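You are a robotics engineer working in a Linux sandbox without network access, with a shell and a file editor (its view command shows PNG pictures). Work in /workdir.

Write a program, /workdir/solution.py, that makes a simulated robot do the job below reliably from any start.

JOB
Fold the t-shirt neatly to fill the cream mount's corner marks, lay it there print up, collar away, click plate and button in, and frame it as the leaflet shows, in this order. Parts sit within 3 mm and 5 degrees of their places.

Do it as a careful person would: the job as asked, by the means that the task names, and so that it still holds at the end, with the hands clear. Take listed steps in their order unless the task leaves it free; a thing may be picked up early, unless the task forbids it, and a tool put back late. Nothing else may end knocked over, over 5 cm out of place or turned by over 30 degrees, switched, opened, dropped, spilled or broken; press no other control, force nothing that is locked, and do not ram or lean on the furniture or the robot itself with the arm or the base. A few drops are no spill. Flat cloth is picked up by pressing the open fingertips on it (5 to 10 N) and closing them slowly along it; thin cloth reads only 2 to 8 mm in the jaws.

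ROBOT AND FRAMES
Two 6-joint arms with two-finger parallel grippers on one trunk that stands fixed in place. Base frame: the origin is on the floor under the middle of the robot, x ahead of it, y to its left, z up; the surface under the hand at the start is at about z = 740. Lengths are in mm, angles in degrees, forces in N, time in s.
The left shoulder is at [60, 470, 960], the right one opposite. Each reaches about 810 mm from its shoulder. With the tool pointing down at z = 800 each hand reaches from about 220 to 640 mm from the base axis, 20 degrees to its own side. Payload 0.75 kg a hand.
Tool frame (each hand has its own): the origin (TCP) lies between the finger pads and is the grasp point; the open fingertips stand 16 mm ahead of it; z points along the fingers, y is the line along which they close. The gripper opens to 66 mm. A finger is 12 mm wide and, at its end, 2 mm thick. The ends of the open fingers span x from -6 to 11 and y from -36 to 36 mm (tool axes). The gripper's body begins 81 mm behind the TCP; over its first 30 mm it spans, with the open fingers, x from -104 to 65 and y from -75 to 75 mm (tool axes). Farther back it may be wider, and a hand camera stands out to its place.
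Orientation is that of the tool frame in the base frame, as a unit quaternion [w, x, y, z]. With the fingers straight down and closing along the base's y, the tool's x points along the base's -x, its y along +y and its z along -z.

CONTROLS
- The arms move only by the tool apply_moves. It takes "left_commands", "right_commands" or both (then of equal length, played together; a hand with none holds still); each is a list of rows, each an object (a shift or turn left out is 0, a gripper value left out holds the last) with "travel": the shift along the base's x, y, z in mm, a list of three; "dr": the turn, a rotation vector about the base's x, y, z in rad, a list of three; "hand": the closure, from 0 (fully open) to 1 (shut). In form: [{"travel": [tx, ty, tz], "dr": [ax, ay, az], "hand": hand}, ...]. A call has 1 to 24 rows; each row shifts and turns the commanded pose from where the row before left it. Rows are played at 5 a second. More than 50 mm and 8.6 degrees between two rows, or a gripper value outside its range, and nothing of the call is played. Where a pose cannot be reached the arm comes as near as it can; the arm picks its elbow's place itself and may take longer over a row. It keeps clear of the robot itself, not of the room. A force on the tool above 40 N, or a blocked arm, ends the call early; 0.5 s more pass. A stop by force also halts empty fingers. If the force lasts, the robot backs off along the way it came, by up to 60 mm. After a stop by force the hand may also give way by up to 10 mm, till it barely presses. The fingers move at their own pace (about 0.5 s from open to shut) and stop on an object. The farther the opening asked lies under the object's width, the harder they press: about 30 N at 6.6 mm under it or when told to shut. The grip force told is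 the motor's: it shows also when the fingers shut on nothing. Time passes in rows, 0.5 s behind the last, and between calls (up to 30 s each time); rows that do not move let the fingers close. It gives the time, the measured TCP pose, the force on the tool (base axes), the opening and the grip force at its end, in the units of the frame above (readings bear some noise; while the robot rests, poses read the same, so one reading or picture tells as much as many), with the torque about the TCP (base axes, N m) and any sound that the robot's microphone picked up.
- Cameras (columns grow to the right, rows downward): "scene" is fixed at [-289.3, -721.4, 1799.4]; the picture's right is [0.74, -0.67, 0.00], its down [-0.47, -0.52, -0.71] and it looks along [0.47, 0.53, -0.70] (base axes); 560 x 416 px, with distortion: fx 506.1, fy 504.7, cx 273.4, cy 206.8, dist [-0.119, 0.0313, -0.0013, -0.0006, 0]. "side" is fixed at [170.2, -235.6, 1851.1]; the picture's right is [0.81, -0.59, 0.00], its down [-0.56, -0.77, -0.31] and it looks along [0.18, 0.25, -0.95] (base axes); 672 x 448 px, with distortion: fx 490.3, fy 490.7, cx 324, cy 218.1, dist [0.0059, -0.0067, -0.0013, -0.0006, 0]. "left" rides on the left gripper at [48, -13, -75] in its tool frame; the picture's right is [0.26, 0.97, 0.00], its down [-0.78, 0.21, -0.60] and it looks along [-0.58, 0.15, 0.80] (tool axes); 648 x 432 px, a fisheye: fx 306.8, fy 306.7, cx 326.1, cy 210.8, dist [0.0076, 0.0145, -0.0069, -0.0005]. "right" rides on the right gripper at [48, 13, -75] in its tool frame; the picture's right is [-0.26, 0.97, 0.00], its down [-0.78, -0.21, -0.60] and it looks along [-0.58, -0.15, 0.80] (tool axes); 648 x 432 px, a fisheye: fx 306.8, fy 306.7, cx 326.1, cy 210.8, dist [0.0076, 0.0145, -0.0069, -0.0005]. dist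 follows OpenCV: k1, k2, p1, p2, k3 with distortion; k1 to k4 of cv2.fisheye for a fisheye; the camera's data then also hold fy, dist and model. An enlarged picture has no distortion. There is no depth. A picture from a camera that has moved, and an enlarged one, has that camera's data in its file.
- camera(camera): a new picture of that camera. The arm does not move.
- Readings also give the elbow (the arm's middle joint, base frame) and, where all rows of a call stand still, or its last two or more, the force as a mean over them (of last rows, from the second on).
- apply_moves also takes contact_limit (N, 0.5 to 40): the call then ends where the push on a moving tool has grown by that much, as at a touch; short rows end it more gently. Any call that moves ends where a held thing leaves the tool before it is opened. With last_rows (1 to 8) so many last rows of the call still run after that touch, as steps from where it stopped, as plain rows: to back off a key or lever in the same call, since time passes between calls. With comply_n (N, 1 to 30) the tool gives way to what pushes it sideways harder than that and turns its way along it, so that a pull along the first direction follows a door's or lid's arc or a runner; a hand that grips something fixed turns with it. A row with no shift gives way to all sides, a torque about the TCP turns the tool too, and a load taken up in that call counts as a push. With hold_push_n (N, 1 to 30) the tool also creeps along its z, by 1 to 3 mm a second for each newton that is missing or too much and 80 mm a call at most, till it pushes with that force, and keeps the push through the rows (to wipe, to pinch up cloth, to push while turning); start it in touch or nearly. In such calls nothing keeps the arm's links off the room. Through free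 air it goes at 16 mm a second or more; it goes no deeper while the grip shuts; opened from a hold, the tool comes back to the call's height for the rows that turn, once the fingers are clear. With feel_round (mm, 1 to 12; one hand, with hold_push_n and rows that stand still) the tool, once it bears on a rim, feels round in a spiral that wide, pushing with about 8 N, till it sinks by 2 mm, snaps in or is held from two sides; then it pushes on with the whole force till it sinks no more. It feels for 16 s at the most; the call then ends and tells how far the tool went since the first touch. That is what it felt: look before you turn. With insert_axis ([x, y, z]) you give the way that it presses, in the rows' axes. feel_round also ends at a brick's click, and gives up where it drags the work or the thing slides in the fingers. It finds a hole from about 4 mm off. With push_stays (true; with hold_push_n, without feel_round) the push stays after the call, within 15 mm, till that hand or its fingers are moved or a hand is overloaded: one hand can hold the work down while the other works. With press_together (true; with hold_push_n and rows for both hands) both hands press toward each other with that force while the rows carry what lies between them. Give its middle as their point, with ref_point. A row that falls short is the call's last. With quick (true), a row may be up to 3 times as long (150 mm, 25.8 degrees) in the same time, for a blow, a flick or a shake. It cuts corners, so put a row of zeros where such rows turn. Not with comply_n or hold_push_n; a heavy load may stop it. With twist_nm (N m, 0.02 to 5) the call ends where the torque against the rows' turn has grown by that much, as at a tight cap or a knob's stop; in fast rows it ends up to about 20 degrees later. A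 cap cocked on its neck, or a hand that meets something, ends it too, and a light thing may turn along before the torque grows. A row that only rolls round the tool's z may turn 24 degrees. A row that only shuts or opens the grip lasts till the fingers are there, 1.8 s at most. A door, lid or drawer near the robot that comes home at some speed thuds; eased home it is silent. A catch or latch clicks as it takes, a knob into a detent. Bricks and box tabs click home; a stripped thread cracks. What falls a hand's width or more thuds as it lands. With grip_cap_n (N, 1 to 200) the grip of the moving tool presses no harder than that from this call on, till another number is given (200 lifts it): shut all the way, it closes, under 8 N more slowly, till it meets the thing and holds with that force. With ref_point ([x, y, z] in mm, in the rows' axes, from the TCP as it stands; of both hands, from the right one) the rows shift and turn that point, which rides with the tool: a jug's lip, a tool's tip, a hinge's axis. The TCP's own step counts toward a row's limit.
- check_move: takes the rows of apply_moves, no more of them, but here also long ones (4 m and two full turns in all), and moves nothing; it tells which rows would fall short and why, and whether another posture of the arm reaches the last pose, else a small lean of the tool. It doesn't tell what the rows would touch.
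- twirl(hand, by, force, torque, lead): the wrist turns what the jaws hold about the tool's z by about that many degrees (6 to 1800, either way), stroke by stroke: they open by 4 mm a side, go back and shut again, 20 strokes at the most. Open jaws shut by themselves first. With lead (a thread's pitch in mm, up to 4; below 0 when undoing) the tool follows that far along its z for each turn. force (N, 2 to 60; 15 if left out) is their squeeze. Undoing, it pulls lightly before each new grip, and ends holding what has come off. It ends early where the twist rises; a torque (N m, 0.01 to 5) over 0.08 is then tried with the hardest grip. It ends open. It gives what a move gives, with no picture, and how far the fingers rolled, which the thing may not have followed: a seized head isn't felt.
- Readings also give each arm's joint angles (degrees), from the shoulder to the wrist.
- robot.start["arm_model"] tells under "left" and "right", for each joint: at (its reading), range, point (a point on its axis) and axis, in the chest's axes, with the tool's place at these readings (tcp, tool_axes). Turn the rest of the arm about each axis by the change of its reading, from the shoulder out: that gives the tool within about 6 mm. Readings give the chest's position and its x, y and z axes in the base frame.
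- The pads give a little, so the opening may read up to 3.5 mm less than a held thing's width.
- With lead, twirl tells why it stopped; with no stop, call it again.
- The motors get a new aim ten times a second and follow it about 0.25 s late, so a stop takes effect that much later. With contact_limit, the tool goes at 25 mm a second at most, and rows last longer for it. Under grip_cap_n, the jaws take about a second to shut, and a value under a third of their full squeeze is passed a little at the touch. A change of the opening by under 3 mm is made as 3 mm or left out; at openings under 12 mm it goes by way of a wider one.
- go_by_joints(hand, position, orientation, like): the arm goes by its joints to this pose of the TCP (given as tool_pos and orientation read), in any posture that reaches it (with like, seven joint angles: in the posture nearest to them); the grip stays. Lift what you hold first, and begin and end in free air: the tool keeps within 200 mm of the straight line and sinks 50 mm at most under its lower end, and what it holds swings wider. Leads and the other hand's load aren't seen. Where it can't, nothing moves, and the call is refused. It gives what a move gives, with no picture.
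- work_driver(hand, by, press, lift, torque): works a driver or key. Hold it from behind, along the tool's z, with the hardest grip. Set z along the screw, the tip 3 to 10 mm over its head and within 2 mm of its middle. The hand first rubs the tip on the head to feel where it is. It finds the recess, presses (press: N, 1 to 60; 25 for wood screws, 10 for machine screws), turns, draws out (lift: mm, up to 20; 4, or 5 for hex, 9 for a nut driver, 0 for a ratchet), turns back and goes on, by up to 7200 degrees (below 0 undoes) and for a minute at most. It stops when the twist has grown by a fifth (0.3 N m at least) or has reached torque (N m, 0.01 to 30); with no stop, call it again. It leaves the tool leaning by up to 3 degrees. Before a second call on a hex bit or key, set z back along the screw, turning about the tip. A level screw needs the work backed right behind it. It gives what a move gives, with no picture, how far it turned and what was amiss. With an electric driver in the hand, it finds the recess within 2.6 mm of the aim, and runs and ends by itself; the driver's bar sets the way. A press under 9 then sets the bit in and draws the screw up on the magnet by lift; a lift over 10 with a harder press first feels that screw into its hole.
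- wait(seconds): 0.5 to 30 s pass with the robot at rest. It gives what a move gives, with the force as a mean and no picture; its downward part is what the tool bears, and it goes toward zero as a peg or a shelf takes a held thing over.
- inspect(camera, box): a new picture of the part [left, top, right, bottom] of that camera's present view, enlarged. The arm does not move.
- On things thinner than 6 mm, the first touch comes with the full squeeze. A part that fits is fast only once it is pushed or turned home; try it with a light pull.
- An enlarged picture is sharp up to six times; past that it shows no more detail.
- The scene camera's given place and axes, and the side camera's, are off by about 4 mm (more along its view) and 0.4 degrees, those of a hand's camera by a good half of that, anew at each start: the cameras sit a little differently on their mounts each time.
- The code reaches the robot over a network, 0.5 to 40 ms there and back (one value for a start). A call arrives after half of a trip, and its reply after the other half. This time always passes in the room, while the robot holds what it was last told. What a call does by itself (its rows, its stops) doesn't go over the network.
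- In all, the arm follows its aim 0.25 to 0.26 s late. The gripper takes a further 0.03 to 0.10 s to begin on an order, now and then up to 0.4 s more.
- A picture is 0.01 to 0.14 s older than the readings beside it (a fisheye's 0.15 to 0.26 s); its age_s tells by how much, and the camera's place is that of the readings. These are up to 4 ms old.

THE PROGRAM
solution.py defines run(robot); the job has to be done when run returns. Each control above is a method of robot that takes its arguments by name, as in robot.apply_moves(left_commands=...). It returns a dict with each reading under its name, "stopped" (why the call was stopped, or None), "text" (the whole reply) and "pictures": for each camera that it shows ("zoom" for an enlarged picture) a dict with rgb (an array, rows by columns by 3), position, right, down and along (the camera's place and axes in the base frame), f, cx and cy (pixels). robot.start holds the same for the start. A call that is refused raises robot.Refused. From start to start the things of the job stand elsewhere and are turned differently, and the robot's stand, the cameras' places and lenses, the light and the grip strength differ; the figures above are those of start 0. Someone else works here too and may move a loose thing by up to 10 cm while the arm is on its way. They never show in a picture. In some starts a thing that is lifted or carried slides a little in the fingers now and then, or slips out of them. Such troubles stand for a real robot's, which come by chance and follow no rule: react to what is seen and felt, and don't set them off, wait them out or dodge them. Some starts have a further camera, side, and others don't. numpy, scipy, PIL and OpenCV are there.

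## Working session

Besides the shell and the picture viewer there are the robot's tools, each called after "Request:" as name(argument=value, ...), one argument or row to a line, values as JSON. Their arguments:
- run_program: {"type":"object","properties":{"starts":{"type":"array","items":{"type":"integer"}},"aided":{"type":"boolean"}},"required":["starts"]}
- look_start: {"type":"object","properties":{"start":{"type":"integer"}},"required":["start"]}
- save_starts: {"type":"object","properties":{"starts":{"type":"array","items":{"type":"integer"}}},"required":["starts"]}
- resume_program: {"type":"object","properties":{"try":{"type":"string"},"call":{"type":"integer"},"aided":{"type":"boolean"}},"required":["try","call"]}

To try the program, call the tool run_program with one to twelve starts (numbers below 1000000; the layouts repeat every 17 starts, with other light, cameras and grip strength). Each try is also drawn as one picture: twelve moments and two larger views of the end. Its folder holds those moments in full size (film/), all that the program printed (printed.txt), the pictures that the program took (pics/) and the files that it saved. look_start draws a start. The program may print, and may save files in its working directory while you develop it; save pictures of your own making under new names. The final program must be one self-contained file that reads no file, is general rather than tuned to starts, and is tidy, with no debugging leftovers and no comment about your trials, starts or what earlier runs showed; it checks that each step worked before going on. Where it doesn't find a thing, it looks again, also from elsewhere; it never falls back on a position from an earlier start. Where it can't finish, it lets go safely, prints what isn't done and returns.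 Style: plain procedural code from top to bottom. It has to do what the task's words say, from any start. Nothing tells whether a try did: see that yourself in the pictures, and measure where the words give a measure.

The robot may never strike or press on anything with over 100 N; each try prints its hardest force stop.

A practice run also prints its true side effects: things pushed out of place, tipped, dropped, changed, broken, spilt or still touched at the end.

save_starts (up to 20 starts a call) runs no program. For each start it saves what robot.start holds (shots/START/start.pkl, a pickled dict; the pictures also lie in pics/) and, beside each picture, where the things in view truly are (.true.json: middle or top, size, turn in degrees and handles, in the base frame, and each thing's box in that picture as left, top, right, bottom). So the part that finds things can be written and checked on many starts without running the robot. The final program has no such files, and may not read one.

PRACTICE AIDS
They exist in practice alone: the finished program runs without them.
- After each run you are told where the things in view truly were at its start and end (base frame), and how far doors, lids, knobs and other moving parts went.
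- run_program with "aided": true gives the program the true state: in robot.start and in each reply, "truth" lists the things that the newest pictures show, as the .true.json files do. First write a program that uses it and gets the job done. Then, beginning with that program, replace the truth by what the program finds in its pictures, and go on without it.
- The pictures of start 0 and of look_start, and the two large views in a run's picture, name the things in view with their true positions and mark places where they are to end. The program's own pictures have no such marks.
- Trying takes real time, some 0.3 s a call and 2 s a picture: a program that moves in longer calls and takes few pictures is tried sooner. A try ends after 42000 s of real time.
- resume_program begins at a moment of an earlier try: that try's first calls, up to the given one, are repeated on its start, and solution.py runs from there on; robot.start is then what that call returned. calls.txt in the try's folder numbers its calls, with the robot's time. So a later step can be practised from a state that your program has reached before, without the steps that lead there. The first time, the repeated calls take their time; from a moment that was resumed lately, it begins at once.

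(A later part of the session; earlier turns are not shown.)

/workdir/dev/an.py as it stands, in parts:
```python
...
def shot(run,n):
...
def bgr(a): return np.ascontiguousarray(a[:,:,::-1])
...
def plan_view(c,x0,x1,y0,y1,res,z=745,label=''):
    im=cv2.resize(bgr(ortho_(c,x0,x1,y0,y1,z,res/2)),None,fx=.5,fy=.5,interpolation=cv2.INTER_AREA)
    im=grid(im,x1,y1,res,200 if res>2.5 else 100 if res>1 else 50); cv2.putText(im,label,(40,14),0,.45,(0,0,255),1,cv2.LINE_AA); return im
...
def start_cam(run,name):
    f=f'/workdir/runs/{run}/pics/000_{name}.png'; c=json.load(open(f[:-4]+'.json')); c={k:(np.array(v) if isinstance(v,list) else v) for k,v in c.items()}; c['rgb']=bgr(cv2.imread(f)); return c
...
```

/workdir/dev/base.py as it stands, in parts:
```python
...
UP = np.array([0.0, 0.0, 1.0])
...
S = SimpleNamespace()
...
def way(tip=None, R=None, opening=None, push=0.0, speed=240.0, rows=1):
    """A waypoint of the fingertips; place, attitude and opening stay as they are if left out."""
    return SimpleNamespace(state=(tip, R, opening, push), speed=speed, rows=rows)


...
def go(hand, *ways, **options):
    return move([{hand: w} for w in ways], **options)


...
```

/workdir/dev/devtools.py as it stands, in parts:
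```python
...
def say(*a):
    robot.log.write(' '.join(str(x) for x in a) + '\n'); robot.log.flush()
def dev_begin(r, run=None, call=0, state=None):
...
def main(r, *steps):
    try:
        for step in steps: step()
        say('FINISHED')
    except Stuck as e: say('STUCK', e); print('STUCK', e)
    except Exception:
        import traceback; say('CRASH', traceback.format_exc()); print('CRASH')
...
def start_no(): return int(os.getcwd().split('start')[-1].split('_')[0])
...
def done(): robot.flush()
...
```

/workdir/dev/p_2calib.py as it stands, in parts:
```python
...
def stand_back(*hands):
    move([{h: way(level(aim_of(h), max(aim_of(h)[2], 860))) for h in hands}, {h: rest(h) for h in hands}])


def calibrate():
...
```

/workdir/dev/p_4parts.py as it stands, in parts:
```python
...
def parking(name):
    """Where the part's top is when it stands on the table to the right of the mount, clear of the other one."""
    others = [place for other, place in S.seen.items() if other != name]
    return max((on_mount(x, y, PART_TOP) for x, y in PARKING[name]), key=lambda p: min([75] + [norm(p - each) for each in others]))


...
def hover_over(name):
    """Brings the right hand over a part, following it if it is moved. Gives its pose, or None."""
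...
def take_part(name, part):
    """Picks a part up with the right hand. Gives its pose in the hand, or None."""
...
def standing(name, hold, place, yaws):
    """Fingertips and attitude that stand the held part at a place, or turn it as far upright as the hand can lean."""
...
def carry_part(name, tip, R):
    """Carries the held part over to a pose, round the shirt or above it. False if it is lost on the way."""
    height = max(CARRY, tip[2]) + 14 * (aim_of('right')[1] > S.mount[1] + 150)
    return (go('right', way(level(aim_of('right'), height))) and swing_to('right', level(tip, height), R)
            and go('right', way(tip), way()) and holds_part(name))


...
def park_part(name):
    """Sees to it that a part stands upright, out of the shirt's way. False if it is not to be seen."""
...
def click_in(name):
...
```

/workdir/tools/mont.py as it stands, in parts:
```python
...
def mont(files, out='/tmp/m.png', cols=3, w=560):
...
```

```bash
cd /workdir; cat > /tmp/e.py <<'E'
def run(r):
    global V
    dev_begin(r); i=start_no()%17; V={}
    def drop(name,lift):
        part=hover_over(name); hold=part and take_part(name,part)
        if hold:
            place=parking(name); carry_part(name,*standing(name,hold,place+lift*UP,[0])); go('right',way(opening=40),way(rows=5)); say('DROPPED',name)
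        stand_back('right')
    def job():
        calibrate()
        S.edge, S.lane = max(S.mount[0] - 225, 255), np.clip(0, S.mount[1] + 240, S.mount[1] + 420)
        ok={n:park_part(n) for n in ('plate','button')}
        if ok['button']:
            drop('button',[30,12][i%2]); park_part('button')
        if ok['plate'] and i%3==0: drop('plate',14)
        for n in ('plate','button'):
            if ok[n]: say('CLICK',n); click_in(n)
    main(r,job); done()
E
tools/b < /tmp/e.py
```

```text
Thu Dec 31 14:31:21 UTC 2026
```

Request:
run_program(
  starts=[306,307,308,309,310,311,313,314,315,318,320,321],
  aided=true,
)

```text
start 306: the program ran to its end; ended at 579 s after 652 calls; force stops 1, the hardest at 60 N; side effects: none; picture: runs/048_start306/film.png
truly, at the start (base frame, mm): yellow baby t-shirt middle [451.0, 34.0, 763.0], its own corners (two of the hem, then the upper outer ends) [[493.0, -27.0, 775.0], [345.0, 8.0, 742.0], [461.0, 130.0, 741.0], [516.0, -16.0, 767.0]], the middle of its top edge [504.0, -27.0, 742.0], 25% lying open; open box frame middle [418.0, 362.0, 764.0], turned -8.0 degrees; keepsake plate middle [308.0, -364.0, 749.0], turned -121.0 degrees; keepsake button middle [310.0, -100.0, 748.0], turned 101.0 degrees; peg holder middle [233.0, -253.0, 744.0], turned -90.0 degrees
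truly, at the end (base frame, mm): yellow baby t-shirt middle [451.0, 34.0, 763.0], its own corners (two of the hem, then the upper outer ends) [[493.0, -27.0, 775.0], [345.0, 8.0, 742.0], [461.0, 130.0, 741.0], [516.0, -16.0, 767.0]], the middle of its top edge [504.0, -27.0, 742.0], 25% lying open; open box frame middle [418.0, 362.0, 764.0], turned -8.0 degrees; keepsake plate middle [344.0, -470.0, 747.0], turned 7.0 degrees; keepsake button middle [449.0, -426.0, 749.0], turned 137.0 degrees; peg holder middle [233.0, -253.0, 744.0], turned -90.0 degrees
STUCK the plate did not click in

start 307: the program ran to its end; ended at 234 s after 186 calls; force stops 0; side effects: none; picture: runs/048_start307/film.png
truly, at the start (base frame, mm): yellow baby t-shirt middle [513.0, 73.0, 763.0], its own corners (two of the hem, then the upper outer ends) [[569.0, 24.0, 775.0], [417.0, 22.0, 742.0], [499.0, 168.0, 741.0], [588.0, 41.0, 767.0]], the middle of its top edge [579.0, 28.0, 742.0], 25% lying open; open box frame middle [546.0, 376.0, 764.0], turned -80.0 degrees; keepsake plate middle [593.0, -114.0, 748.0], turned -100.0 degrees; keepsake button middle [363.0, -365.0, 748.0], turned 170.0 degrees; peg holder middle [333.0, -253.0, 744.0], turned -90.0 degrees
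truly, at the end (base frame, mm): yellow baby t-shirt middle [513.0, 73.0, 763.0], its own corners (two of the hem, then the upper outer ends) [[569.0, 24.0, 775.0], [417.0, 22.0, 742.0], [499.0, 168.0, 741.0], [588.0, 41.0, 767.0]], the middle of its top edge [579.0, 28.0, 742.0], 25% lying open; open box frame middle [546.0, 376.0, 764.0], turned -80.0 degrees; keepsake plate middle [391.0, -248.0, 750.0], turned -90.0 degrees; keepsake button middle [629.0, -248.0, 751.0], turned 173.0 degrees

start 308: the program ran to its end; ended at 401 s after 314 calls; force stops 0; side effects: none; picture: runs/048_start308/film.png
truly, at the start (base frame, mm): yellow baby t-shirt middle [536.0, 28.0, 763.0], its own corners (two of the hem, then the upper outer ends) [[577.0, -33.0, 775.0], [430.0, 4.0, 742.0], [546.0, 125.0, 741.0], [601.0, -21.0, 767.0]], the middle of its top edge [589.0, -32.0, 742.0], 25% lying open; open box frame middle [466.0, 253.0, 764.0], turned -93.0 degrees; keepsake plate middle [317.0, -222.0, 748.0], turned 51.0 degrees; keepsake button middle [371.0, -127.0, 748.0], turned -29.0 degrees; peg holder middle [333.0, -353.0, 744.0], turned -90.0 degrees
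truly, at the end (base frame, mm): yellow baby t-shirt middle [536.0, 28.0, 763.0], its own corners (two of the hem, then the upper outer ends) [[577.0, -33.0, 775.0], [430.0, 4.0, 742.0], [546.0, 125.0, 741.0], [601.0, -21.0, 767.0]], the middle of its top edge [589.0, -32.0, 742.0], 25% lying open; open box frame middle [466.0, 253.0, 764.0], turned -93.0 degrees; keepsake plate middle [391.0, -348.0, 750.0], turned -90.0 degrees; keepsake button middle [629.0, -348.0, 751.0], turned -100.0 degrees

start 309: the program ran to its end; ended at 354 s after 276 calls; force stops 0; side effects: none; picture: runs/048_start309/film.png
truly, at the start (base frame, mm): yellow baby t-shirt middle [463.0, 123.0, 763.0], its own corners (two of the hem, then the upper outer ends) [[519.0, 74.0, 775.0], [367.0, 72.0, 742.0], [449.0, 218.0, 741.0], [538.0, 91.0, 767.0]], the middle of its top edge [529.0, 78.0, 742.0], 25% lying open; open box frame middle [541.0, 405.0, 764.0], turned -4.0 degrees; keepsake plate middle [396.0, -79.0, 749.0], turned 90.0 degrees; keepsake button middle [275.0, -337.0, 748.0], turned -88.0 degrees; peg holder middle [283.0, -203.0, 744.0], turned -90.0 degrees
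truly, at the end (base frame, mm): yellow baby t-shirt middle [463.0, 123.0, 763.0], its own corners (two of the hem, then the upper outer ends) [[519.0, 74.0, 775.0], [367.0, 72.0, 742.0], [449.0, 218.0, 741.0], [538.0, 91.0, 767.0]], the middle of its top edge [529.0, 78.0, 742.0], 25% lying open; open box frame middle [541.0, 405.0, 764.0], turned -4.0 degrees; keepsake plate middle [341.0, -198.0, 750.0], turned -90.0 degrees; keepsake button middle [579.0, -198.0, 751.0], turned -171.0 degrees

start 310: the program ran to its end; ended at 439 s after 376 calls; force stops 0; side effects: none; picture: runs/048_start310/film.png
truly, at the start (base frame, mm): yellow baby t-shirt middle [513.0, -127.0, 763.0], its own corners (two of the hem, then the upper outer ends) [[569.0, -176.0, 775.0], [417.0, -178.0, 742.0], [499.0, -32.0, 741.0], [588.0, -159.0, 767.0]], the middle of its top edge [579.0, -172.0, 742.0], 25% lying open; open box frame middle [529.0, 120.0, 764.0], turned 92.0 degrees; keepsake plate middle [473.0, -260.0, 748.0], turned -100.0 degrees; keepsake button middle [317.0, -188.0, 748.0], turned -140.0 degrees; peg holder middle [333.0, -453.0, 744.0], turned -90.0 degrees
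truly, at the end (base frame, mm): yellow baby t-shirt middle [513.0, -127.0, 763.0], its own corners (two of the hem, then the upper outer ends) [[569.0, -176.0, 775.0], [417.0, -178.0, 742.0], [499.0, -32.0, 741.0], [588.0, -159.0, 767.0]], the middle of its top edge [579.0, -172.0, 742.0], 25% lying open; open box frame middle [529.0, 120.0, 764.0], turned 92.0 degrees; keepsake plate middle [391.0, -448.0, 750.0], turned -90.0 degrees; keepsake button middle [629.0, -448.0, 751.0], turned -3.0 degrees; peg holder middle [333.0, -453.0, 744.0], turned -90.0 degrees

start 311: the program ran to its end; ended at 283 s after 215 calls; force stops 0; side effects: none; picture: runs/048_start311/film.png
truly, at the start (base frame, mm): yellow baby t-shirt middle [470.0, -33.0, 763.0], its own corners (two of the hem, then the upper outer ends) [[535.0, -68.0, 774.0], [391.0, -110.0, 752.0], [435.0, 62.0, 741.0], [553.0, -45.0, 767.0]], the middle of its top edge [545.0, -64.0, 742.0], 26% lying open; open box frame middle [450.0, 294.0, 764.0], turned 5.0 degrees; keepsake plate middle [409.0, -146.0, 747.0], turned -103.0 degrees; keepsake button middle [318.0, -327.0, 748.0], turned 86.0 degrees; peg holder middle [283.0, -303.0, 744.0], turned -90.0 degrees; leaflet middle [706.0, 1.0, 873.0], turned -92.0 degrees
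truly, at the end (base frame, mm): yellow baby t-shirt middle [470.0, -33.0, 763.0], its own corners (two of the hem, then the upper outer ends) [[535.0, -68.0, 774.0], [391.0, -110.0, 752.0], [435.0, 62.0, 741.0], [553.0, -45.0, 767.0]], the middle of its top edge [545.0, -64.0, 742.0], 26% lying open; open box frame middle [450.0, 294.0, 764.0], turned 5.0 degrees; keepsake plate middle [409.0, -146.0, 747.0], turned -103.0 degrees; keepsake button middle [579.0, -298.0, 751.0], turned 86.0 degrees

start 313: the program ran to its end; ended at 230 s after 187 calls; force stops 0; side effects: none; picture: runs/048_start313/film.png
truly, at the start (base frame, mm): yellow baby t-shirt middle [507.0, -26.0, 763.0], its own corners (two of the hem, then the upper outer ends) [[551.0, -85.0, 775.0], [403.0, -55.0, 742.0], [513.0, 71.0, 741.0], [574.0, -73.0, 767.0]], the middle of its top edge [562.0, -85.0, 742.0], 25% lying open; open box frame middle [484.0, 310.0, 764.0], turned -67.0 degrees; keepsake plate middle [329.0, -140.0, 748.0], turned -120.0 degrees; keepsake button middle [292.0, -430.0, 748.0], turned 155.0 degrees; peg holder middle [283.0, -303.0, 744.0], turned -90.0 degrees
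truly, at the end (base frame, mm): yellow baby t-shirt middle [507.0, -26.0, 763.0], its own corners (two of the hem, then the upper outer ends) [[551.0, -85.0, 775.0], [403.0, -55.0, 742.0], [513.0, 71.0, 741.0], [574.0, -73.0, 767.0]], the middle of its top edge [562.0, -85.0, 742.0], 25% lying open; open box frame middle [484.0, 310.0, 764.0], turned -67.0 degrees; keepsake plate middle [341.0, -298.0, 750.0], turned -90.0 degrees; keepsake button middle [579.0, -298.0, 751.0], turned -134.0 degrees

start 314: the program ran to its end; ended at 260 s after 209 calls; force stops 0; side effects: none; picture: runs/048_start314/film.png
truly, at the start (base frame, mm): yellow baby t-shirt middle [471.0, -216.0, 763.0], its own corners (two of the hem, then the upper outer ends) [[535.0, -253.0, 774.0], [386.0, -289.0, 745.0], [438.0, -122.0, 741.0], [553.0, -231.0, 767.0]], the middle of its top edge [545.0, -250.0, 742.0], 26% lying open; open box frame middle [428.0, 134.0, 764.0], turned 101.0 degrees; keepsake plate middle [401.0, -323.0, 748.0], turned 39.0 degrees; keepsake button middle [318.0, -117.0, 748.0], turned 48.0 degrees; peg holder middle [283.0, -503.0, 744.0], turned -90.0 degrees; leaflet middle [739.0, -115.0, 873.0], turned -96.0 degrees
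truly, at the end (base frame, mm): yellow baby t-shirt middle [471.0, -216.0, 763.0], its own corners (two of the hem, then the upper outer ends) [[535.0, -253.0, 774.0], [386.0, -289.0, 745.0], [438.0, -122.0, 741.0], [553.0, -231.0, 767.0]], the middle of its top edge [545.0, -250.0, 742.0], 26% lying open; open box frame middle [428.0, 134.0, 764.0], turned 101.0 degrees; keepsake plate middle [401.0, -323.0, 748.0], turned 39.0 degrees; keepsake button middle [579.0, -498.0, 751.0], turned -79.0 degrees; peg holder middle [283.0, -503.0, 744.0], turned -90.0 degrees

start 315: the simulator could not run this start; take another

start 318: the program ran to its end; ended at 329 s after 265 calls; force stops 0; side effects: none; picture: runs/048_start318/film.png
truly, at the start (base frame, mm): yellow baby t-shirt middle [463.0, 123.0, 763.0], its own corners (two of the hem, then the upper outer ends) [[519.0, 74.0, 775.0], [367.0, 72.0, 742.0], [449.0, 218.0, 741.0], [538.0, 91.0, 767.0]], the middle of its top edge [529.0, 78.0, 742.0], 25% lying open; open box frame middle [491.0, 405.0, 764.0], turned 97.0 degrees; keepsake plate middle [543.0, -59.0, 748.0], turned 2.0 degrees; keepsake button middle [302.0, -327.0, 748.0], turned -3.0 degrees; peg holder middle [283.0, -203.0, 744.0], turned -90.0 degrees
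truly, at the end (base frame, mm): yellow baby t-shirt middle [463.0, 123.0, 763.0], its own corners (two of the hem, then the upper outer ends) [[519.0, 74.0, 775.0], [367.0, 72.0, 742.0], [449.0, 218.0, 741.0], [538.0, 91.0, 767.0]], the middle of its top edge [529.0, 78.0, 742.0], 25% lying open; open box frame middle [491.0, 405.0, 764.0], turned 97.0 degrees; keepsake plate middle [341.0, -198.0, 750.0], turned -90.0 degrees; keepsake button middle [579.0, -198.0, 751.0], turned -158.0 degrees

start 320: the program ran to its end; ended at 475 s after 376 calls; force stops 0; side effects: none; picture: runs/048_start320/film.png
truly, at the start (base frame, mm): yellow baby t-shirt middle [555.0, -116.0, 763.0], its own corners (two of the hem, then the upper outer ends) [[609.0, -166.0, 775.0], [458.0, -164.0, 742.0], [543.0, -19.0, 741.0], [629.0, -149.0, 767.0]], the middle of its top edge [620.0, -163.0, 742.0], 25% lying open; open box frame middle [553.0, 200.0, 764.0], turned -2.0 degrees; keepsake plate middle [393.0, -148.0, 748.0], turned 61.0 degrees; keepsake button middle [359.0, -270.0, 748.0], turned 39.0 degrees; peg holder middle [383.0, -403.0, 744.0], turned -90.0 degrees
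truly, at the end (base frame, mm): yellow baby t-shirt middle [555.0, -116.0, 763.0], its own corners (two of the hem, then the upper outer ends) [[609.0, -166.0, 775.0], [458.0, -164.0, 742.0], [543.0, -19.0, 741.0], [629.0, -149.0, 767.0]], the middle of its top edge [620.0, -163.0, 742.0], 25% lying open; open box frame middle [553.0, 200.0, 764.0], turned -2.0 degrees; keepsake plate middle [441.0, -398.0, 750.0], turned -90.0 degrees; keepsake button middle [679.0, -398.0, 751.0], turned 122.0 degrees; peg holder middle [383.0, -403.0, 744.0], turned -90.0 degrees

start 321: the program ran to its end; ended at 504 s after 392 calls; force stops 0; side effects: none; picture: runs/048_start321/film.png
truly, at the start (base frame, mm): yellow baby t-shirt middle [501.0, -27.0, 763.0], its own corners (two of the hem, then the upper outer ends) [[560.0, -72.0, 775.0], [409.0, -84.0, 742.0], [480.0, 68.0, 741.0], [579.0, -53.0, 767.0]], the middle of its top edge [571.0, -68.0, 742.0], 25% lying open; open box frame middle [515.0, 319.0, 764.0], turned -91.0 degrees; keepsake plate middle [286.0, -33.0, 748.0], turned -102.0 degrees; keepsake button middle [300.0, -129.0, 748.0], turned 156.0 degrees; peg holder middle [283.0, -303.0, 744.0], turned -90.0 degrees
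truly, at the end (base frame, mm): yellow baby t-shirt middle [501.0, -27.0, 763.0], its own corners (two of the hem, then the upper outer ends) [[560.0, -72.0, 775.0], [409.0, -84.0, 742.0], [480.0, 68.0, 741.0], [579.0, -53.0, 767.0]], the middle of its top edge [571.0, -68.0, 742.0], 25% lying open; open box frame middle [515.0, 319.0, 764.0], turned -91.0 degrees; keepsake plate middle [341.0, -298.0, 750.0], turned -90.0 degrees; keepsake button middle [579.0, -298.0, 751.0], turned 125.0 degrees
```

```bash
cd /workdir; cat > tools/parts <<'E'
#!/usr/bin/env python3
# tools/parts RUN: one line per start with the story of plate and button
import re,glob,sys
for d in sorted(glob.glob('/workdir/runs/%03d_*'%int(sys.argv[1])),key=lambda d:int(d.split('start')[1])):
    try: L=open(d+'/log.txt').read().split('\n')
    except Exception: continue
    out=[]; z=[]; last=None
    def tt(l):
        t=re.search(r'TRUE tilt (\d+)',l); return '/'+t[1] if t else ''
    for l in L:
        if z and not l.startswith(('try','#','UNR','CLOSE')): out.append('pecks%d:%.1f,%.1f'%(len(z)-1,max([z[0]-v for v in z[1:-1]] or [0]),z[0]-z[-1])); z=[]
        if l.startswith('part '): last=l.split()[1][0]+l.split(']')[1].split()[0]+tt(l)
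        elif l.startswith('down') and last: out.append('| take '+last); last=None
        elif l.startswith('side '): w=l.split(); out.append('psi%s(%s%s)'%(w[2],re.search(r'\] (\d+) ?(TRUE|$)',l)[1],tt(l)))
        elif l.startswith('try'): z.append([float(x) for x in re.findall(r'-?\d+\.\d*',l)][4])
        elif l.startswith('stood'): out.append('put')
        elif l.startswith('pressed'): out.append('press'+l.split()[1]+('!' if l.split()[-1]!='0' else ''))
        elif l.startswith('placed') and (tt(l) not in ('','/0','/1','/2','/3') or 'None' in l): out.append('placed'+tt(l)+('None' if 'None' in l else ''))
        elif l.startswith(('MISSED','DROPPED','STUCK','CRASH','CLICK')): out.append(l[:14])
        elif 'STOP' in l: out.append('STOP'+l.split()[0]+('left' if 'held thing' in l else ''))
    print(d.split('start')[1],' '.join(out))
E
chmod +x tools/parts; tools/parts 48
```

```text
306 | take b0/0 psi11(10/11) put | take b0/0 psi12(12/11) DROPPED button | take b180/180 psi148(148/145) put | take b93/95 psi62(61/62) put | take b32/33 psi18(18/18) put | take p4/3 DROPPED plate CLICK plate | take p38/38 STOP#283 MISSED 0.0 | take p38/38 MISSED 0.0 | take p38/38 MISSED 0.0 STUCK the plat
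307 | take p0/0 put | take b0/0 psi13(13/11) DROPPED button CLICK plate | take p1/0 pecks5:1.2,6.1 press17! CLICK button | take b0/0 psi13(14/11) pecks1:0.0,5.0 press17!
308 | take p1/0 put | take b0/0 psi12(12/10) put | take b0/1 psi12(12/10) DROPPED button CLICK plate | take p1/0 pecks1:0.0,5.0 press17! CLICK button | take b0/0 psi12(12/11) put | take b0/1 psi12(12/11) put | take b32/32 psi-17(17/18) put | take b0/0 psi12(12/11) pecks2:0.3,4.4 press17!
309 | take p2/3 put | take b0/0 psi12(12/11) DROPPED button | take b32/29 psi18(18/19) put | take b32/32 psi18(18/18) put | take p2/0 DROPPED plate CLICK plate | take p1/0 pecks7:1.2,5.2 press17! CLICK button | take b0/0 psi12(12/11) pecks1:0.0,3.4 press17!
310 | take p2/0 put | take b0/0 psi13(14/12) put | take b0/1 psi15(15/12) DROPPED button | take b180/180 psi148(149/144) put | take b93/95 psi82(82/84) put | take b32/33 psi16(16/18) put CLICK plate | take p1/0 pecks5:0.7,5.6 press17! CLICK button | take b0/1 psi12(12/11) pecks1:0.0,3.6 press17!
311 | take b32/33 psi21(21/23) put | take b0/0 psi15(15/11) DROPPED button | take b32/29 MISSED 0.0 | take b32/32 psi16(16/18) put CLICK button | take b0/1 psi13(13/10) pecks3:0.1,4.0 press17!
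313 | take p1/0 put | take b0/0 psi11(10/11) DROPPED button CLICK plate | take p2/0 pecks2:0.1,5.1 press17! CLICK button | take b0/0 psi10(10/11) pecks2:0.3,4.0 press17!
314 | take b0/0 psi12(12/11) put | take b0/0 psi12(12/11) DROPPED button CLICK button | take b0/0 MISSED 0.0 | take b32/32 psi19(19/18) put | take b0/0 psi12(12/11) pecks4:1.1,5.2 press17!
315 | take p1/0 MISSED 0.0 | take b0/0 psi12(12/0) DROPPED button | take b32/0 psi19(19/0) put CLICK button | take b0/0 psi15(15/0) pecks4:0.4,4.4 press17!
318 | take p1/0 put | take b0/0 psi12(12/11) DROPPED button | take b32/31 MISSED 0.0 | take b32/32 psi18(18/17) put | take p2/0 DROPPED plate CLICK plate | take p39/38 pecks3:0.1,5.4 press17! CLICK button | take b0/0 psi13(14/12) pecks1:0.0,5.4 press17!
320 | take p1/0 put | take b0/0 psi12(12/11) put | take b0/0 psi13(14/12) DROPPED button | take b180/180 psi150(150/144) put | take b93/95 psi82(82/84) put | take b32/33 psi20(19/18) put | take b32/31 MISSED 0.0 | take b32/32 psi18(18/18) put CLICK plate | take p1/0 pecks6:0.3,5.4 press17! CLICK button | take b0/0 psi12(12/12) pecks1:0.0,4.3 press17!
321 | take p2/0 put | take b0/0 psi10(11/11) put | take b0/1 psi12(12/11) DROPPED button | take b32/31 STOP#121left MISSED 0.0 | take b180/180 psi168(168/165) put | take b180/125 psi150(150/144) put | take b93/95 psi57(57/59) put | take b32/32 psi19(19/17) put | take p1/0 DROPPED plate CLICK plate | take p39/38 pecks5:0.5,4.6 press17! CLICK button | take b0/0 psi12(12/11) pecks1:0.0,4.9 press17!
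```

```bash
cd /workdir; W=150 tools/l 48 306 | awk '/CLICK plate/{p=1} p' | head -34; echo; W=150 tools/l 48 314 | awk '/CLICK button/{p=1} p' | head -18; echo;  W=150 tools/l 48 315 | awk '/^part plate/{p=1} p' | head -24; W=150 tools/g 48 '^(side|down)' 308 | tail -9
```

```text
CLICK plate
#248 inspect side real 0.7/961
#249 inspect side real 0.8/962
#250 inspect side real 0.7/963
#251 inspect scene real 0.6/963
#252 {right: 17} real 1.1/965 t=294.9 | r [321, -458, 847] e[151.4, 182.1, -192.8] F[9, 0, -2] g40.0 [right hand out of reach, approached as far as th
#253 {right: 24} real 1.3/966 t=295.9 | r [320, -458, 847] e[-26.0, 7.9, 28.1] F[6, 1, -3] g40.0 [right hand out of reach, approached as far as the ar
#254 {right: 24} real 2.1/968 t=297.2 | r [319, -458, 848] e[-26.3, 7.9, 28.6] F[8, 0, -3] g42.8 [right hand out of reach, approached as far as the ar
#255 {right: 23} real 1.0/969 t=297.9 | r [319, -458, 849] e[-26.9, 8.1, 29.5] F[8, 1, -2] g42.8 [right hand out of reach, approached as far as the ar
#256 {right: 23} real 1.0/970 t=298.6 | r [318, -457, 848] e[-27.5, 9.1, 29.5] F[8, 1, -2] g42.8 [right hand out of reach, approached as far as the ar
#257 {right: 23} real 1.0/971 t=299.3 | r [317, -456, 848] e[-28.4, 9.6, 29.4] F[8, 1, -2] g42.8 [right hand out of reach, approached as far as the ar
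#258 {right: 22} real 1.6/973 t=300.6 | r [318, -455, 849] e[-27.9, 10.6, 29.7] F[6, 0, 0] g46.1 [right hand out of reach, approached as far as the ar
#259 {right: 21} real 1.0/974 t=301.3 | r [317, -455, 848] e[-28.8, 11.1, 28.9] F[8, 0, -1] g46.1 [right hand out of reach, approached as far as the a
#260 {right: 21} real 1.0/975 t=302.0 | r [318, -453, 848] e[-27.8, 12.4, 29.1] F[6, 0, 0] g46.1 [right hand out of reach, approached as far as the ar
#261 camera {camera: right} real 1.4/976
#262 inspect right real 1.0/977
words 0.41
part plate [ -67.2 -227.7 4.2] 38 7 TRUE tilt 38 err [-1.8 0.6 -0.4]
#263 {right: 24} real 2.1/979 t=303.5 | r [318, -452, 848] e[-31.9, 44.2, 64.7] F[4, -1, 2] g42.8 [right hand out of reach, approached as far as the a
#264 {right: 22} real 1.1/980 t=304.2 | r [318, -452, 847] e[-31.5, 44.6, 63.6] F[5, 1, 2] g40.0 [right hand out of reach, approached as far as the ar
#265 {right: 21} real 1.5/982 t=305.4 | r [318, -451, 847] e[-31.6, 45.4, 63.6] F[4, 0, 2] g36.0 [right hand out of reach, approached as far as the ar
#266 {right: 20} real 1.6/984 t=306.7 | r [318, -450, 845] e[-32.0, 46.0, 62.1] F[3, 1, 1] g32.8 [right hand out of reach, approached as far as the ar
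#267 {right: 24} real 1.7/985 t=307.4 | r [318, -450, 844] e[-29.6, 31.7, 85.6] F[5, 1, 0] g32.8 [right hand out of reach, approached as far as the ar
#268 {right: 23} real 1.2/987 t=308.1 | r [318, -450, 842] e[-30.1, 32.3, 84.2] F[4, 1, 1] g32.8 [right hand out of reach, approached as far as the ar
#269 {right: 22} real 1.2/988 t=308.9 | r [318, -448, 842] e[-30.0, 33.5, 83.3] F[5, 0, 0] g32.8 [right hand out of reach, approached as far as the ar
#270 {right: 21} real 1.5/989 t=309.6 | r [318, -447, 839] e[-29.5, 35.1, 81.0] F[5, 1, 1] g32.8 [right hand out of reach, approached as far as the ar
#271 {right: 19} real 2.3/991 t=310.4 | r [319, -446, 838] e[-29.3, 36.2, 79.6] F[4, 2, 1] g32.8 [right hand out of reach, approached as far as the ar
#272 {right: 23} real 2.3/994 t=311.2 | r [318, -445, 835] e[-29.5, 36.4, 76.8] F[5, 2, 0] g32.8 [right hand out of reach, approached as far as the ar
#273 {right: 22} real 2.1/996 t=312.1 | r [319, -445, 833] e[-28.8, 37.2, 74.6] F[5, 0, 2] g32.8 [right hand out of reach, approached as far as the ar
#274 {right: 21} real 1.9/998 t=313.0 | r [320, -445, 831] e[-28.1, 36.9, 72.7] F[3, 0, 2] g32.8 [right hand out of reach, approached as far as the ar
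#275 {right: 19} real 1.5/999 t=313.7 | r [321, -443, 829] e[-27.3, 38.7, 70.2] F[3, 1, 3] g32.8 [right hand out of reach, approached as far as the ar
#276 {right: 18} real 1.3/1001 t=314.4 | r [321, -444, 826] e[-26.8, 38.2, 67.6] F[3, 0, 4] g32.8 [right hand out of reach, approached as far as the a
#277 {right: 22} real 1.5/1002 t=315.1 | r [322, -443, 823] e[-26.1, 38.5, 65.1] F[2, -1, 4] g32.8 [right hand out of reach, approached as far as the 
#278 {right: 20} real 1.6/1004 t=315.9 | r [322, -441, 821] e[-25.8, 40.6, 62.9] F[1, 2, 4] g32.8 [right hand out of reach, approached as far as the a

CLICK button
#104 inspect scene real 0.9/333
#105 {right: 1} real 1.4/335 t=127.8 | r [169, -640, 1041] e[-0.9, -0.2, 1.3] F[-1, -2, -3] g46.0
#106 {right: 9} real 4.2/339 t=130.1 | r [495, -664, 814] e[-0.9, 4.0, -3.4] F[-8, 3, 1] g46.0
#107 {right: 1} real 1.3/340 t=130.8 | r [498, -670, 816] e[2.3, -1.3, -0.8] F[-1, 2, -5] g46.0
#108 camera {camera: right} real 1.0/341
#109 inspect right real 1.2/342
costs 0.4 4.25
part button [ 40.6 -181. 7.3] 0 0 TRUE tilt 0 err [-0.4 -2. -1.2]
#110 {right: 1} real 2.7/345 t=132.3 | r [498, -682, 797] e[0.2, -3.0, 2.3] F[-4, 4, 3] g37.0
#111 {right: 5} real 3.3/349 t=133.9 | r [500, -678, 764] e[-2.3, 3.1, -2.4] F[-6, 4, 4] g37.0
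#112 {right: 5} real 3.0/352 t=135.4 | r [505, -682, 767] e[2.0, -1.3, 1.0] F[-4, 2, 3] g37.0
#113 {right: 5} real 3.0/355 t=136.9 | r [500, -681, 765] e[-2.4, -0.3, -0.7] F[-5, 3, 4] g37.0
#114 {right: 4} real 2.5/357 t=138.3 | r [504, -683, 748] e[0.5, -0.3, 0.4] F[-9, 4, 3] g37.0
down [ 1.3 -1.4 -0.7] 747.9 [ 9.9 -4.7]
#115 {right: 5} real 2.8/360 t=139.8 | r [503, -684, 747] e[-0.3, -1.6, -0.5] F[2, -2, 3] g0.0
MISSED 0.0
#116 {right: 3} real 2.5/362 t=140.9 | r [506, -684, 805] e[2.8, -1.0, -2.2] F[0, -1, -6] g44.9

part plate [-122.1 192. 6.8] 1 -170 TRUE tilt 0 err [ 1. -2.8 -0.7]
#28 {right: 1} real 1.5/84 t=36.7 | r [396, -54, 795] e[0.8, -1.0, -0.6] F[0, 2, 3] g33.0
#29 {right: 5} real 2.8/86 t=38.2 | r [397, -52, 768] e[1.7, 0.1, 1.3] F[-2, 0, 3] g33.0
#30 {right: 5} real 2.7/89 t=39.8 | r [394, -53, 766] e[-1.2, -0.1, -0.8] F[-3, -3, 3] g33.0
#31 {right: 5} real 2.7/92 t=41.3 | r [396, -52, 767] e[0.6, 0.7, 0.5] F[-1, 0, 2] g33.0
#32 {right: 4} real 2.7/95 t=42.6 | r [395, -53, 747] e[-0.4, -1.1, -0.6] F[1, 2, 4] g33.0
down [-0.1 -0.4 0.6] 747.2 [0. 0.]
#33 {right: 5} real 2.9/98 t=44.2 | r [395, -54, 746] e[-0.2, -1.7, -1.5] F[-3, -5, 2] g0.0
MISSED 0.0
#34 {right: 3} real 2.1/100 t=45.3 | r [398, -49, 806] e[2.4, 2.6, -1.4] F[0, 0, -5] g44.8
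#35 {right: 17} real 7.6/107 t=49.3 | r [166, -642, 1043] e[-4.0, -1.9, 3.1] F[-2, 5, -5] g44.8
#36 inspect side real 1.0/108
#37 inspect side real 0.9/109
#38 {right: 1} real 1.4/111 t=50.1 | r [170, -639, 1039] e[0.4, 0.7, -0.7] F[0, -1, 3] g44.8
#39 {right: 16} real 6.7/117 t=53.9 | r [386, 40, 819] e[-1.3, 2.1, -0.2] F[-11, -15, -1] g44.8
#40 {right: 1} real 1.9/119 t=55.0 | r [387, 38, 814] e[-0.6, -0.3, -4.6] F[5, 8, -4] g44.8
#41 camera {camera: right} real 1.8/121
#42 {right: 18} real 8.3/129 t=59.2 | r [169, -641, 1045] e[-0.7, -0.8, 5.2] F[-2, 4, -6] g44.8
#43 inspect side real 0.7/130
#44 {right: 1} real 1.4/131 t=60.0 | r [171, -640, 1038] e[0.7, -0.5, -1.7] F[-1, -4, 4] g44.8
#45 {right: 8} real 3.7/135 t=62.2 | r [282, -373, 817] e[1.4, -1.5, -0.2] F[-5, -4, 2] g44.8
#46 {right: 1} real 1.9/137 t=62.9 | r [283, -372, 816] e[2.2, -0.4, -0.9] F[-2, -4, -1] g44.8
#47 camera {camera: right} real 1.7/139
#48 inspect right real 1.4/140
down [ 3.8 -1.4 1.5] 746.4 [0. 0.]
down [-1.4 -2.2 1. ] 746.0 [10.9 -1.3]
side 11 12 cost 3.7 0.8 [ 0.9 -5.8 -3.6] [ 3.5 1.2 -13.1] 12 TRUE tilt 11 err [1. 0.5 0.2]
down [ 1. -0.6 1.7] 744.2 [10.8 -1.3]
side 11 12 cost 10.0 0.8 [ 3.1 -5.1 -1.8] [ -0.7 0.8 -14.2] 12 TRUE tilt 11 err [-0.3 0.5 1.2]
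down [ 0.7 -2.2 -0.8] 744.3 [14.2 2.5]
side -17 -17 cost 2.9 1.3 [ 3.9 -4. -0.4] [ 3.1 0.3 -12.1] 17 TRUE tilt 18 err [ 0.3 -0.7 -0.5]
down [ 3.3 -2.8 0.5] 746.3 [10.9 -1.3]
side 11 12 cost 9.9 0.6 [ 4. -4.3 -1.6] [ 0.1 -0.1 -11.1] 12 TRUE tilt 11 err [-0.6 0.2 -0.8]
```

```bash
cd /workdir; grep -E '^(#252|#253|#283|UNREACH)' runs/048_start306/log.txt | head -5 | cut -c1-520; python3 - <<'E'
exec(open('/workdir/dev/an.py').read())
c=shot('048_start306',261); print(c['_now']['right_joint angles'], c['_now']['right_orientation'])
ims=[]
c=shot('048_start315',41); ims.append(bgr(c['rgb']))
c=shot('048_start315',37); ims.append(cv2.resize(bgr(c['rgb']),(432,432)))
c=shot('048_start314',2); c=[shot('048_start314',n) for n in (2,)][0]
sc=start_cam('048_start314','scene'); ims.append(plan_view(sc,200,900,-1100,400,2.4,740,'314 scene'))
mont(ims,cols=3,w=520)
E
```

```text
UNREACHABLE right 15 [ 335.6 -463.4  787. ] [  0.6   7.1 138.6   1.9  31.6 179.1  31.6]
UNREACHABLE right 0 [ 335.6 -463.4  762.4] [  0.6  12.  139.2   2.2  26.1 178.7  26.1]
UNREACHABLE right 0 [ 335.6 -463.4  762.4] [  0.6  12.  139.2   2.2  26.1 178.7  26.1]
UNREACHABLE right 0 [ 335.6 -463.4  794.9] [  0.6   5.5 138.3   1.8  33.4 179.2  33.4]
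#252 apply_moves {'right_commands': 17} real 1.1/965 t=294.9 | r [321, -458, 847] e[151.4, 182.1, -192.8] F[9, 0, -2] g40.0 ['right hand out of reach, approached as far as the arm can: row 1 (row 1: joint 6 at its end (1 is at the shoulder); short by 19.0 mm and 8.0 degrees)']
[12.3, -7.6, 0.0, 140.7, -14.8, 42.9, -175.2] [0.085, 0.983, 0.155, 0.047]
```

View /tmp/m.png

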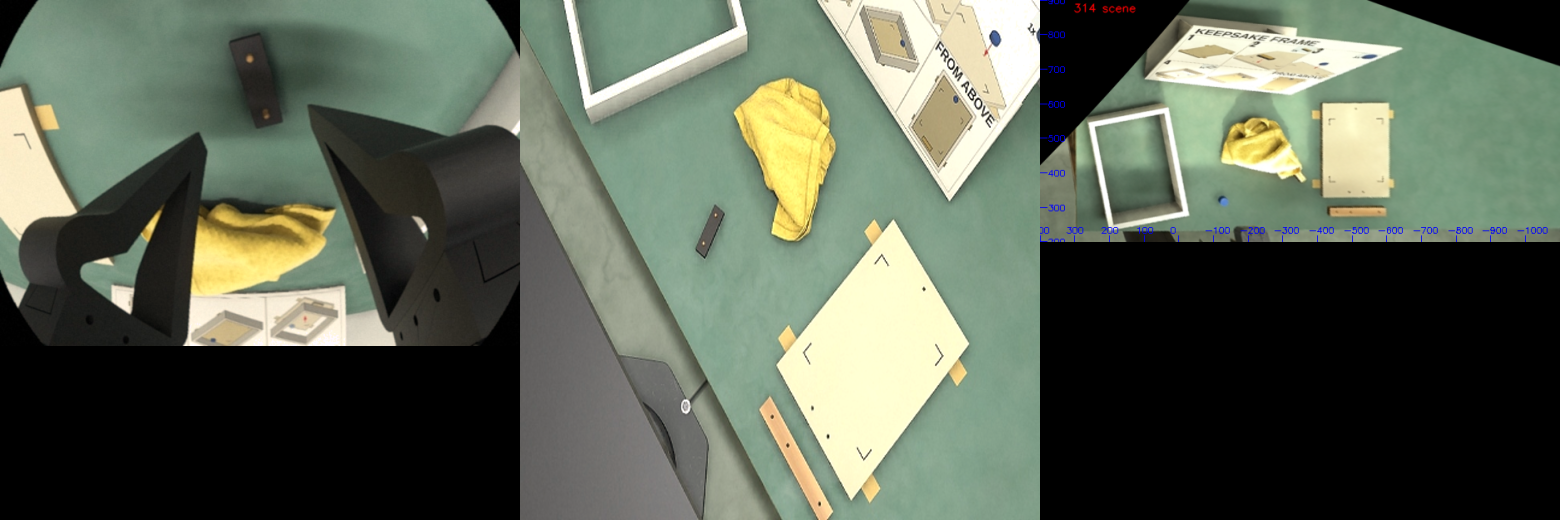

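```bash
cd /workdir; W=150 tools/g 48 '^(part|MISSED|DROP|CLICK)' 314; W=150 tools/g 48 '^(part|MISSED|DROP|CLICK)' 321 | head -12;  W=150 tools/g 48 '^(part|MISSED|DROP|CLICK|down)' 311 | head -12; ls runs/048_start315; python3 - <<'E'
exec(open('/workdir/dev/an.py').read())
for run,key in (('048_start315','plate'),('048_start314','button'),('047_start314','button')):
    last=None
    for n in sorted(int(os.path.basename(f)[:-4]) for f in glob.glob(f'/workdir/runs/{run}/shots/*.pkl'))[:60]:
        d=pickle.load(open(f'/workdir/runs/{run}/shots/{n}.pkl','rb'))
        for t in d['truth'] or []:
            if t['name'].endswith(key) and (t['centre'],t['tilt'])!=last: last=(t['centre'],t['tilt']); print(run,n,d['name'],round(d['now']['time_s']),last,t['yaw'])
E
sed -n '28,36p' runs/048_start315/calls.txt | cut -c1-200
```

```text
== 048_start314
part button [-141.3 382. 8.3] 0 0 TRUE tilt 0 err [0.7 1. 0.8]
part button [ 40.7 -182.4 6.6] 0 0 TRUE tilt 0 err [-1.3 -2.4 -1.9]
part button [ 42.2 -180.8 7.4] 0 0 TRUE tilt 0 err [ 0.2 -0.8 -1.1]
DROPPED button
part button [ 41.1 -180.1 7.2] 0 0 TRUE tilt 0 err [ 0.1 -1.1 -1.3]
CLICK button
part button [ 40.6 -181. 7.3] 0 0 TRUE tilt 0 err [-0.4 -2. -1.2]
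MISSED 0.0
part button [ -1.7 -255.8 4.1] 32 50 TRUE tilt 32 err [-1.6 -1.3 -2.1]
part button [ -0.8 -255.3 4.8] 32 40 TRUE tilt 32 err [-1.3 -0.2 -1.4]
part button [ 42.1 -181.9 6.8] 0 0 TRUE tilt 0 err [-0.9 -0.9 -1.7]
== 048_start321
part plate [-172.7 263.9 7.4] 2 -102 TRUE tilt 0 err [ 1.3 -0.9 -0.1]
part plate [ -67.5 -216.8 6.9] 1 172 TRUE tilt 0 err [ 0.7 -1.6 -0.6]
part button [-159.2 166.5 7.3] 0 0 TRUE tilt 0 err [ 0.8 -2.5 -0.2]
part button [ 41.1 -180.6 6.7] 0 0 TRUE tilt 1 err [-1.9 -2.6 -1.8]
part button [ 42.2 -179.1 6.8] 0 0 TRUE tilt 1 err [-0.8 -1.1 -1.7]
DROPPED button
part button [ 66. -183.3 5.2] 32 -10 TRUE tilt 31 err [-2.5 -1.5 -1. ]
MISSED 0.0
part button [ 145.8 -202.5 -9.9] 180 0 TRUE tilt 180 err [-0.2 -1.5 -1.4]
part button [ 143.7 -200.9 -10. ] 180 0 TRUE tilt 180 err [-2.3 0.1 -1.5]
part button [ 49.5 -187.8 -9.9] 180 0 TRUE tilt 125 err [ 7.5 -12.8 -6.4]
== 048_start311
part button [-144.7 -29.9 2.4] 32 150 TRUE tilt 33 err [ 1.2 -3.1 -3.8]
part button [-144.9 -29. 4.4] 32 180 TRUE tilt 33 err [ 1.6 0. -1.9]
down [1.3 1.2 0.7] 740.6 [ 8.7 -0. ]
part button [ 38. -180.5 6.1] 0 0 TRUE tilt 0 err [-1. -0.5 -2.4]
part button [ 38.2 -180.4 6.9] 0 0 TRUE tilt 0 err [-0.8 -0.4 -1.6]
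down [0.8 0.6 0.3] 746.6 [10.9 -0.3]
DROPPED button
part button [ 68.7 -177.9 4.9] 32 10 TRUE tilt 29 err [-1.7 -0.7 -1.3]
down [-0.4 0.2 1.1] 740.1 [-14.2 -2.5]
MISSED 0.0
part button [ 94.3 -150.6 4.8] 32 100 TRUE tilt 32 err [ 2.1 -1.1 -1.4]
calls.txt
film
film.png
log.txt
pics
printed.txt
shots
solution.py
state
v_027_sightpart.png
v_048_sightpart.png
v_055_sightpart.png
v_066_sightfromside.png
v_068_sightfromside.png
v_080_sightpart.png
v_085_sightpart.png
v_097_sightfromside.png
v_099_sightfromside.png
v_113_sightpart.png
v_120_sightpart.png
v_133_sightfromside.png
v_135_sightfromside.png
v_141_sightheld.png
v_164_sightpart.png
v_172_sightpart.png
048_start315 2 side 3 ([387.0, -53.0, 748.0], 0) -170.0
048_start314 2 scene 4 ([318.0, -117.0, 748.0], 0) 48.0
048_start314 51 left 63 ([499.0, -669.0, 785.0], 11) -75.0
048_start314 63 scene 80 ([502.0, -678.0, 749.0], 0) -31.0
048_start314 87 left 108 ([500.0, -675.0, 783.0], 11) -75.0
048_start314 97 scene 120 ([501.0, -677.0, 749.0], 0) -31.0
048_start314 118 scene 144 ([457.0, -756.0, 748.0], 32) -34.0
048_start314 140 left 172 ([498.0, -674.0, 789.0], 18) -145.0
048_start314 152 scene 188 ([503.0, -679.0, 749.0], 0) -100.0
048_start314 169 left 209 ([498.0, -675.0, 782.0], 11) -145.0
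048_start314 177 right 217 ([619.0, -499.0, 767.0], 1) -78.0
047_start314 2 scene 4 ([318.0, -117.0, 748.0], 0) 48.0
047_start314 26 right 36 ([330.0, -60.0, 747.0], 31) 44.0
047_start314 27 right 36 ([330.0, -60.0, 748.0], 30) 44.0
047_start314 31 right 39 ([332.0, -53.0, 748.0], 30) 45.0
047_start314 32 right 39 ([332.0, -53.0, 747.0], 31) 44.0
047_start314 42 scene 54 ([332.0, -19.0, 748.0], 32) -71.0
047_start314 82 right 96 ([246.0, -67.0, 793.0], 177) -51.0
047_start314 88 left 106 ([482.0, -668.0, 802.0], 176) -141.0
047_start314 94 scene 115 ([493.0, -673.0, 752.0], 95) -114.0
28 36.7 s apply_moves
29 38.2 s apply_moves
30 39.8 s apply_moves
31 41.3 s apply_moves
32 42.6 s apply_moves
33 44.2 s apply_moves
34 45.3 s apply_moves
35 49.3 s apply_moves
36 49.3 s inspect
```

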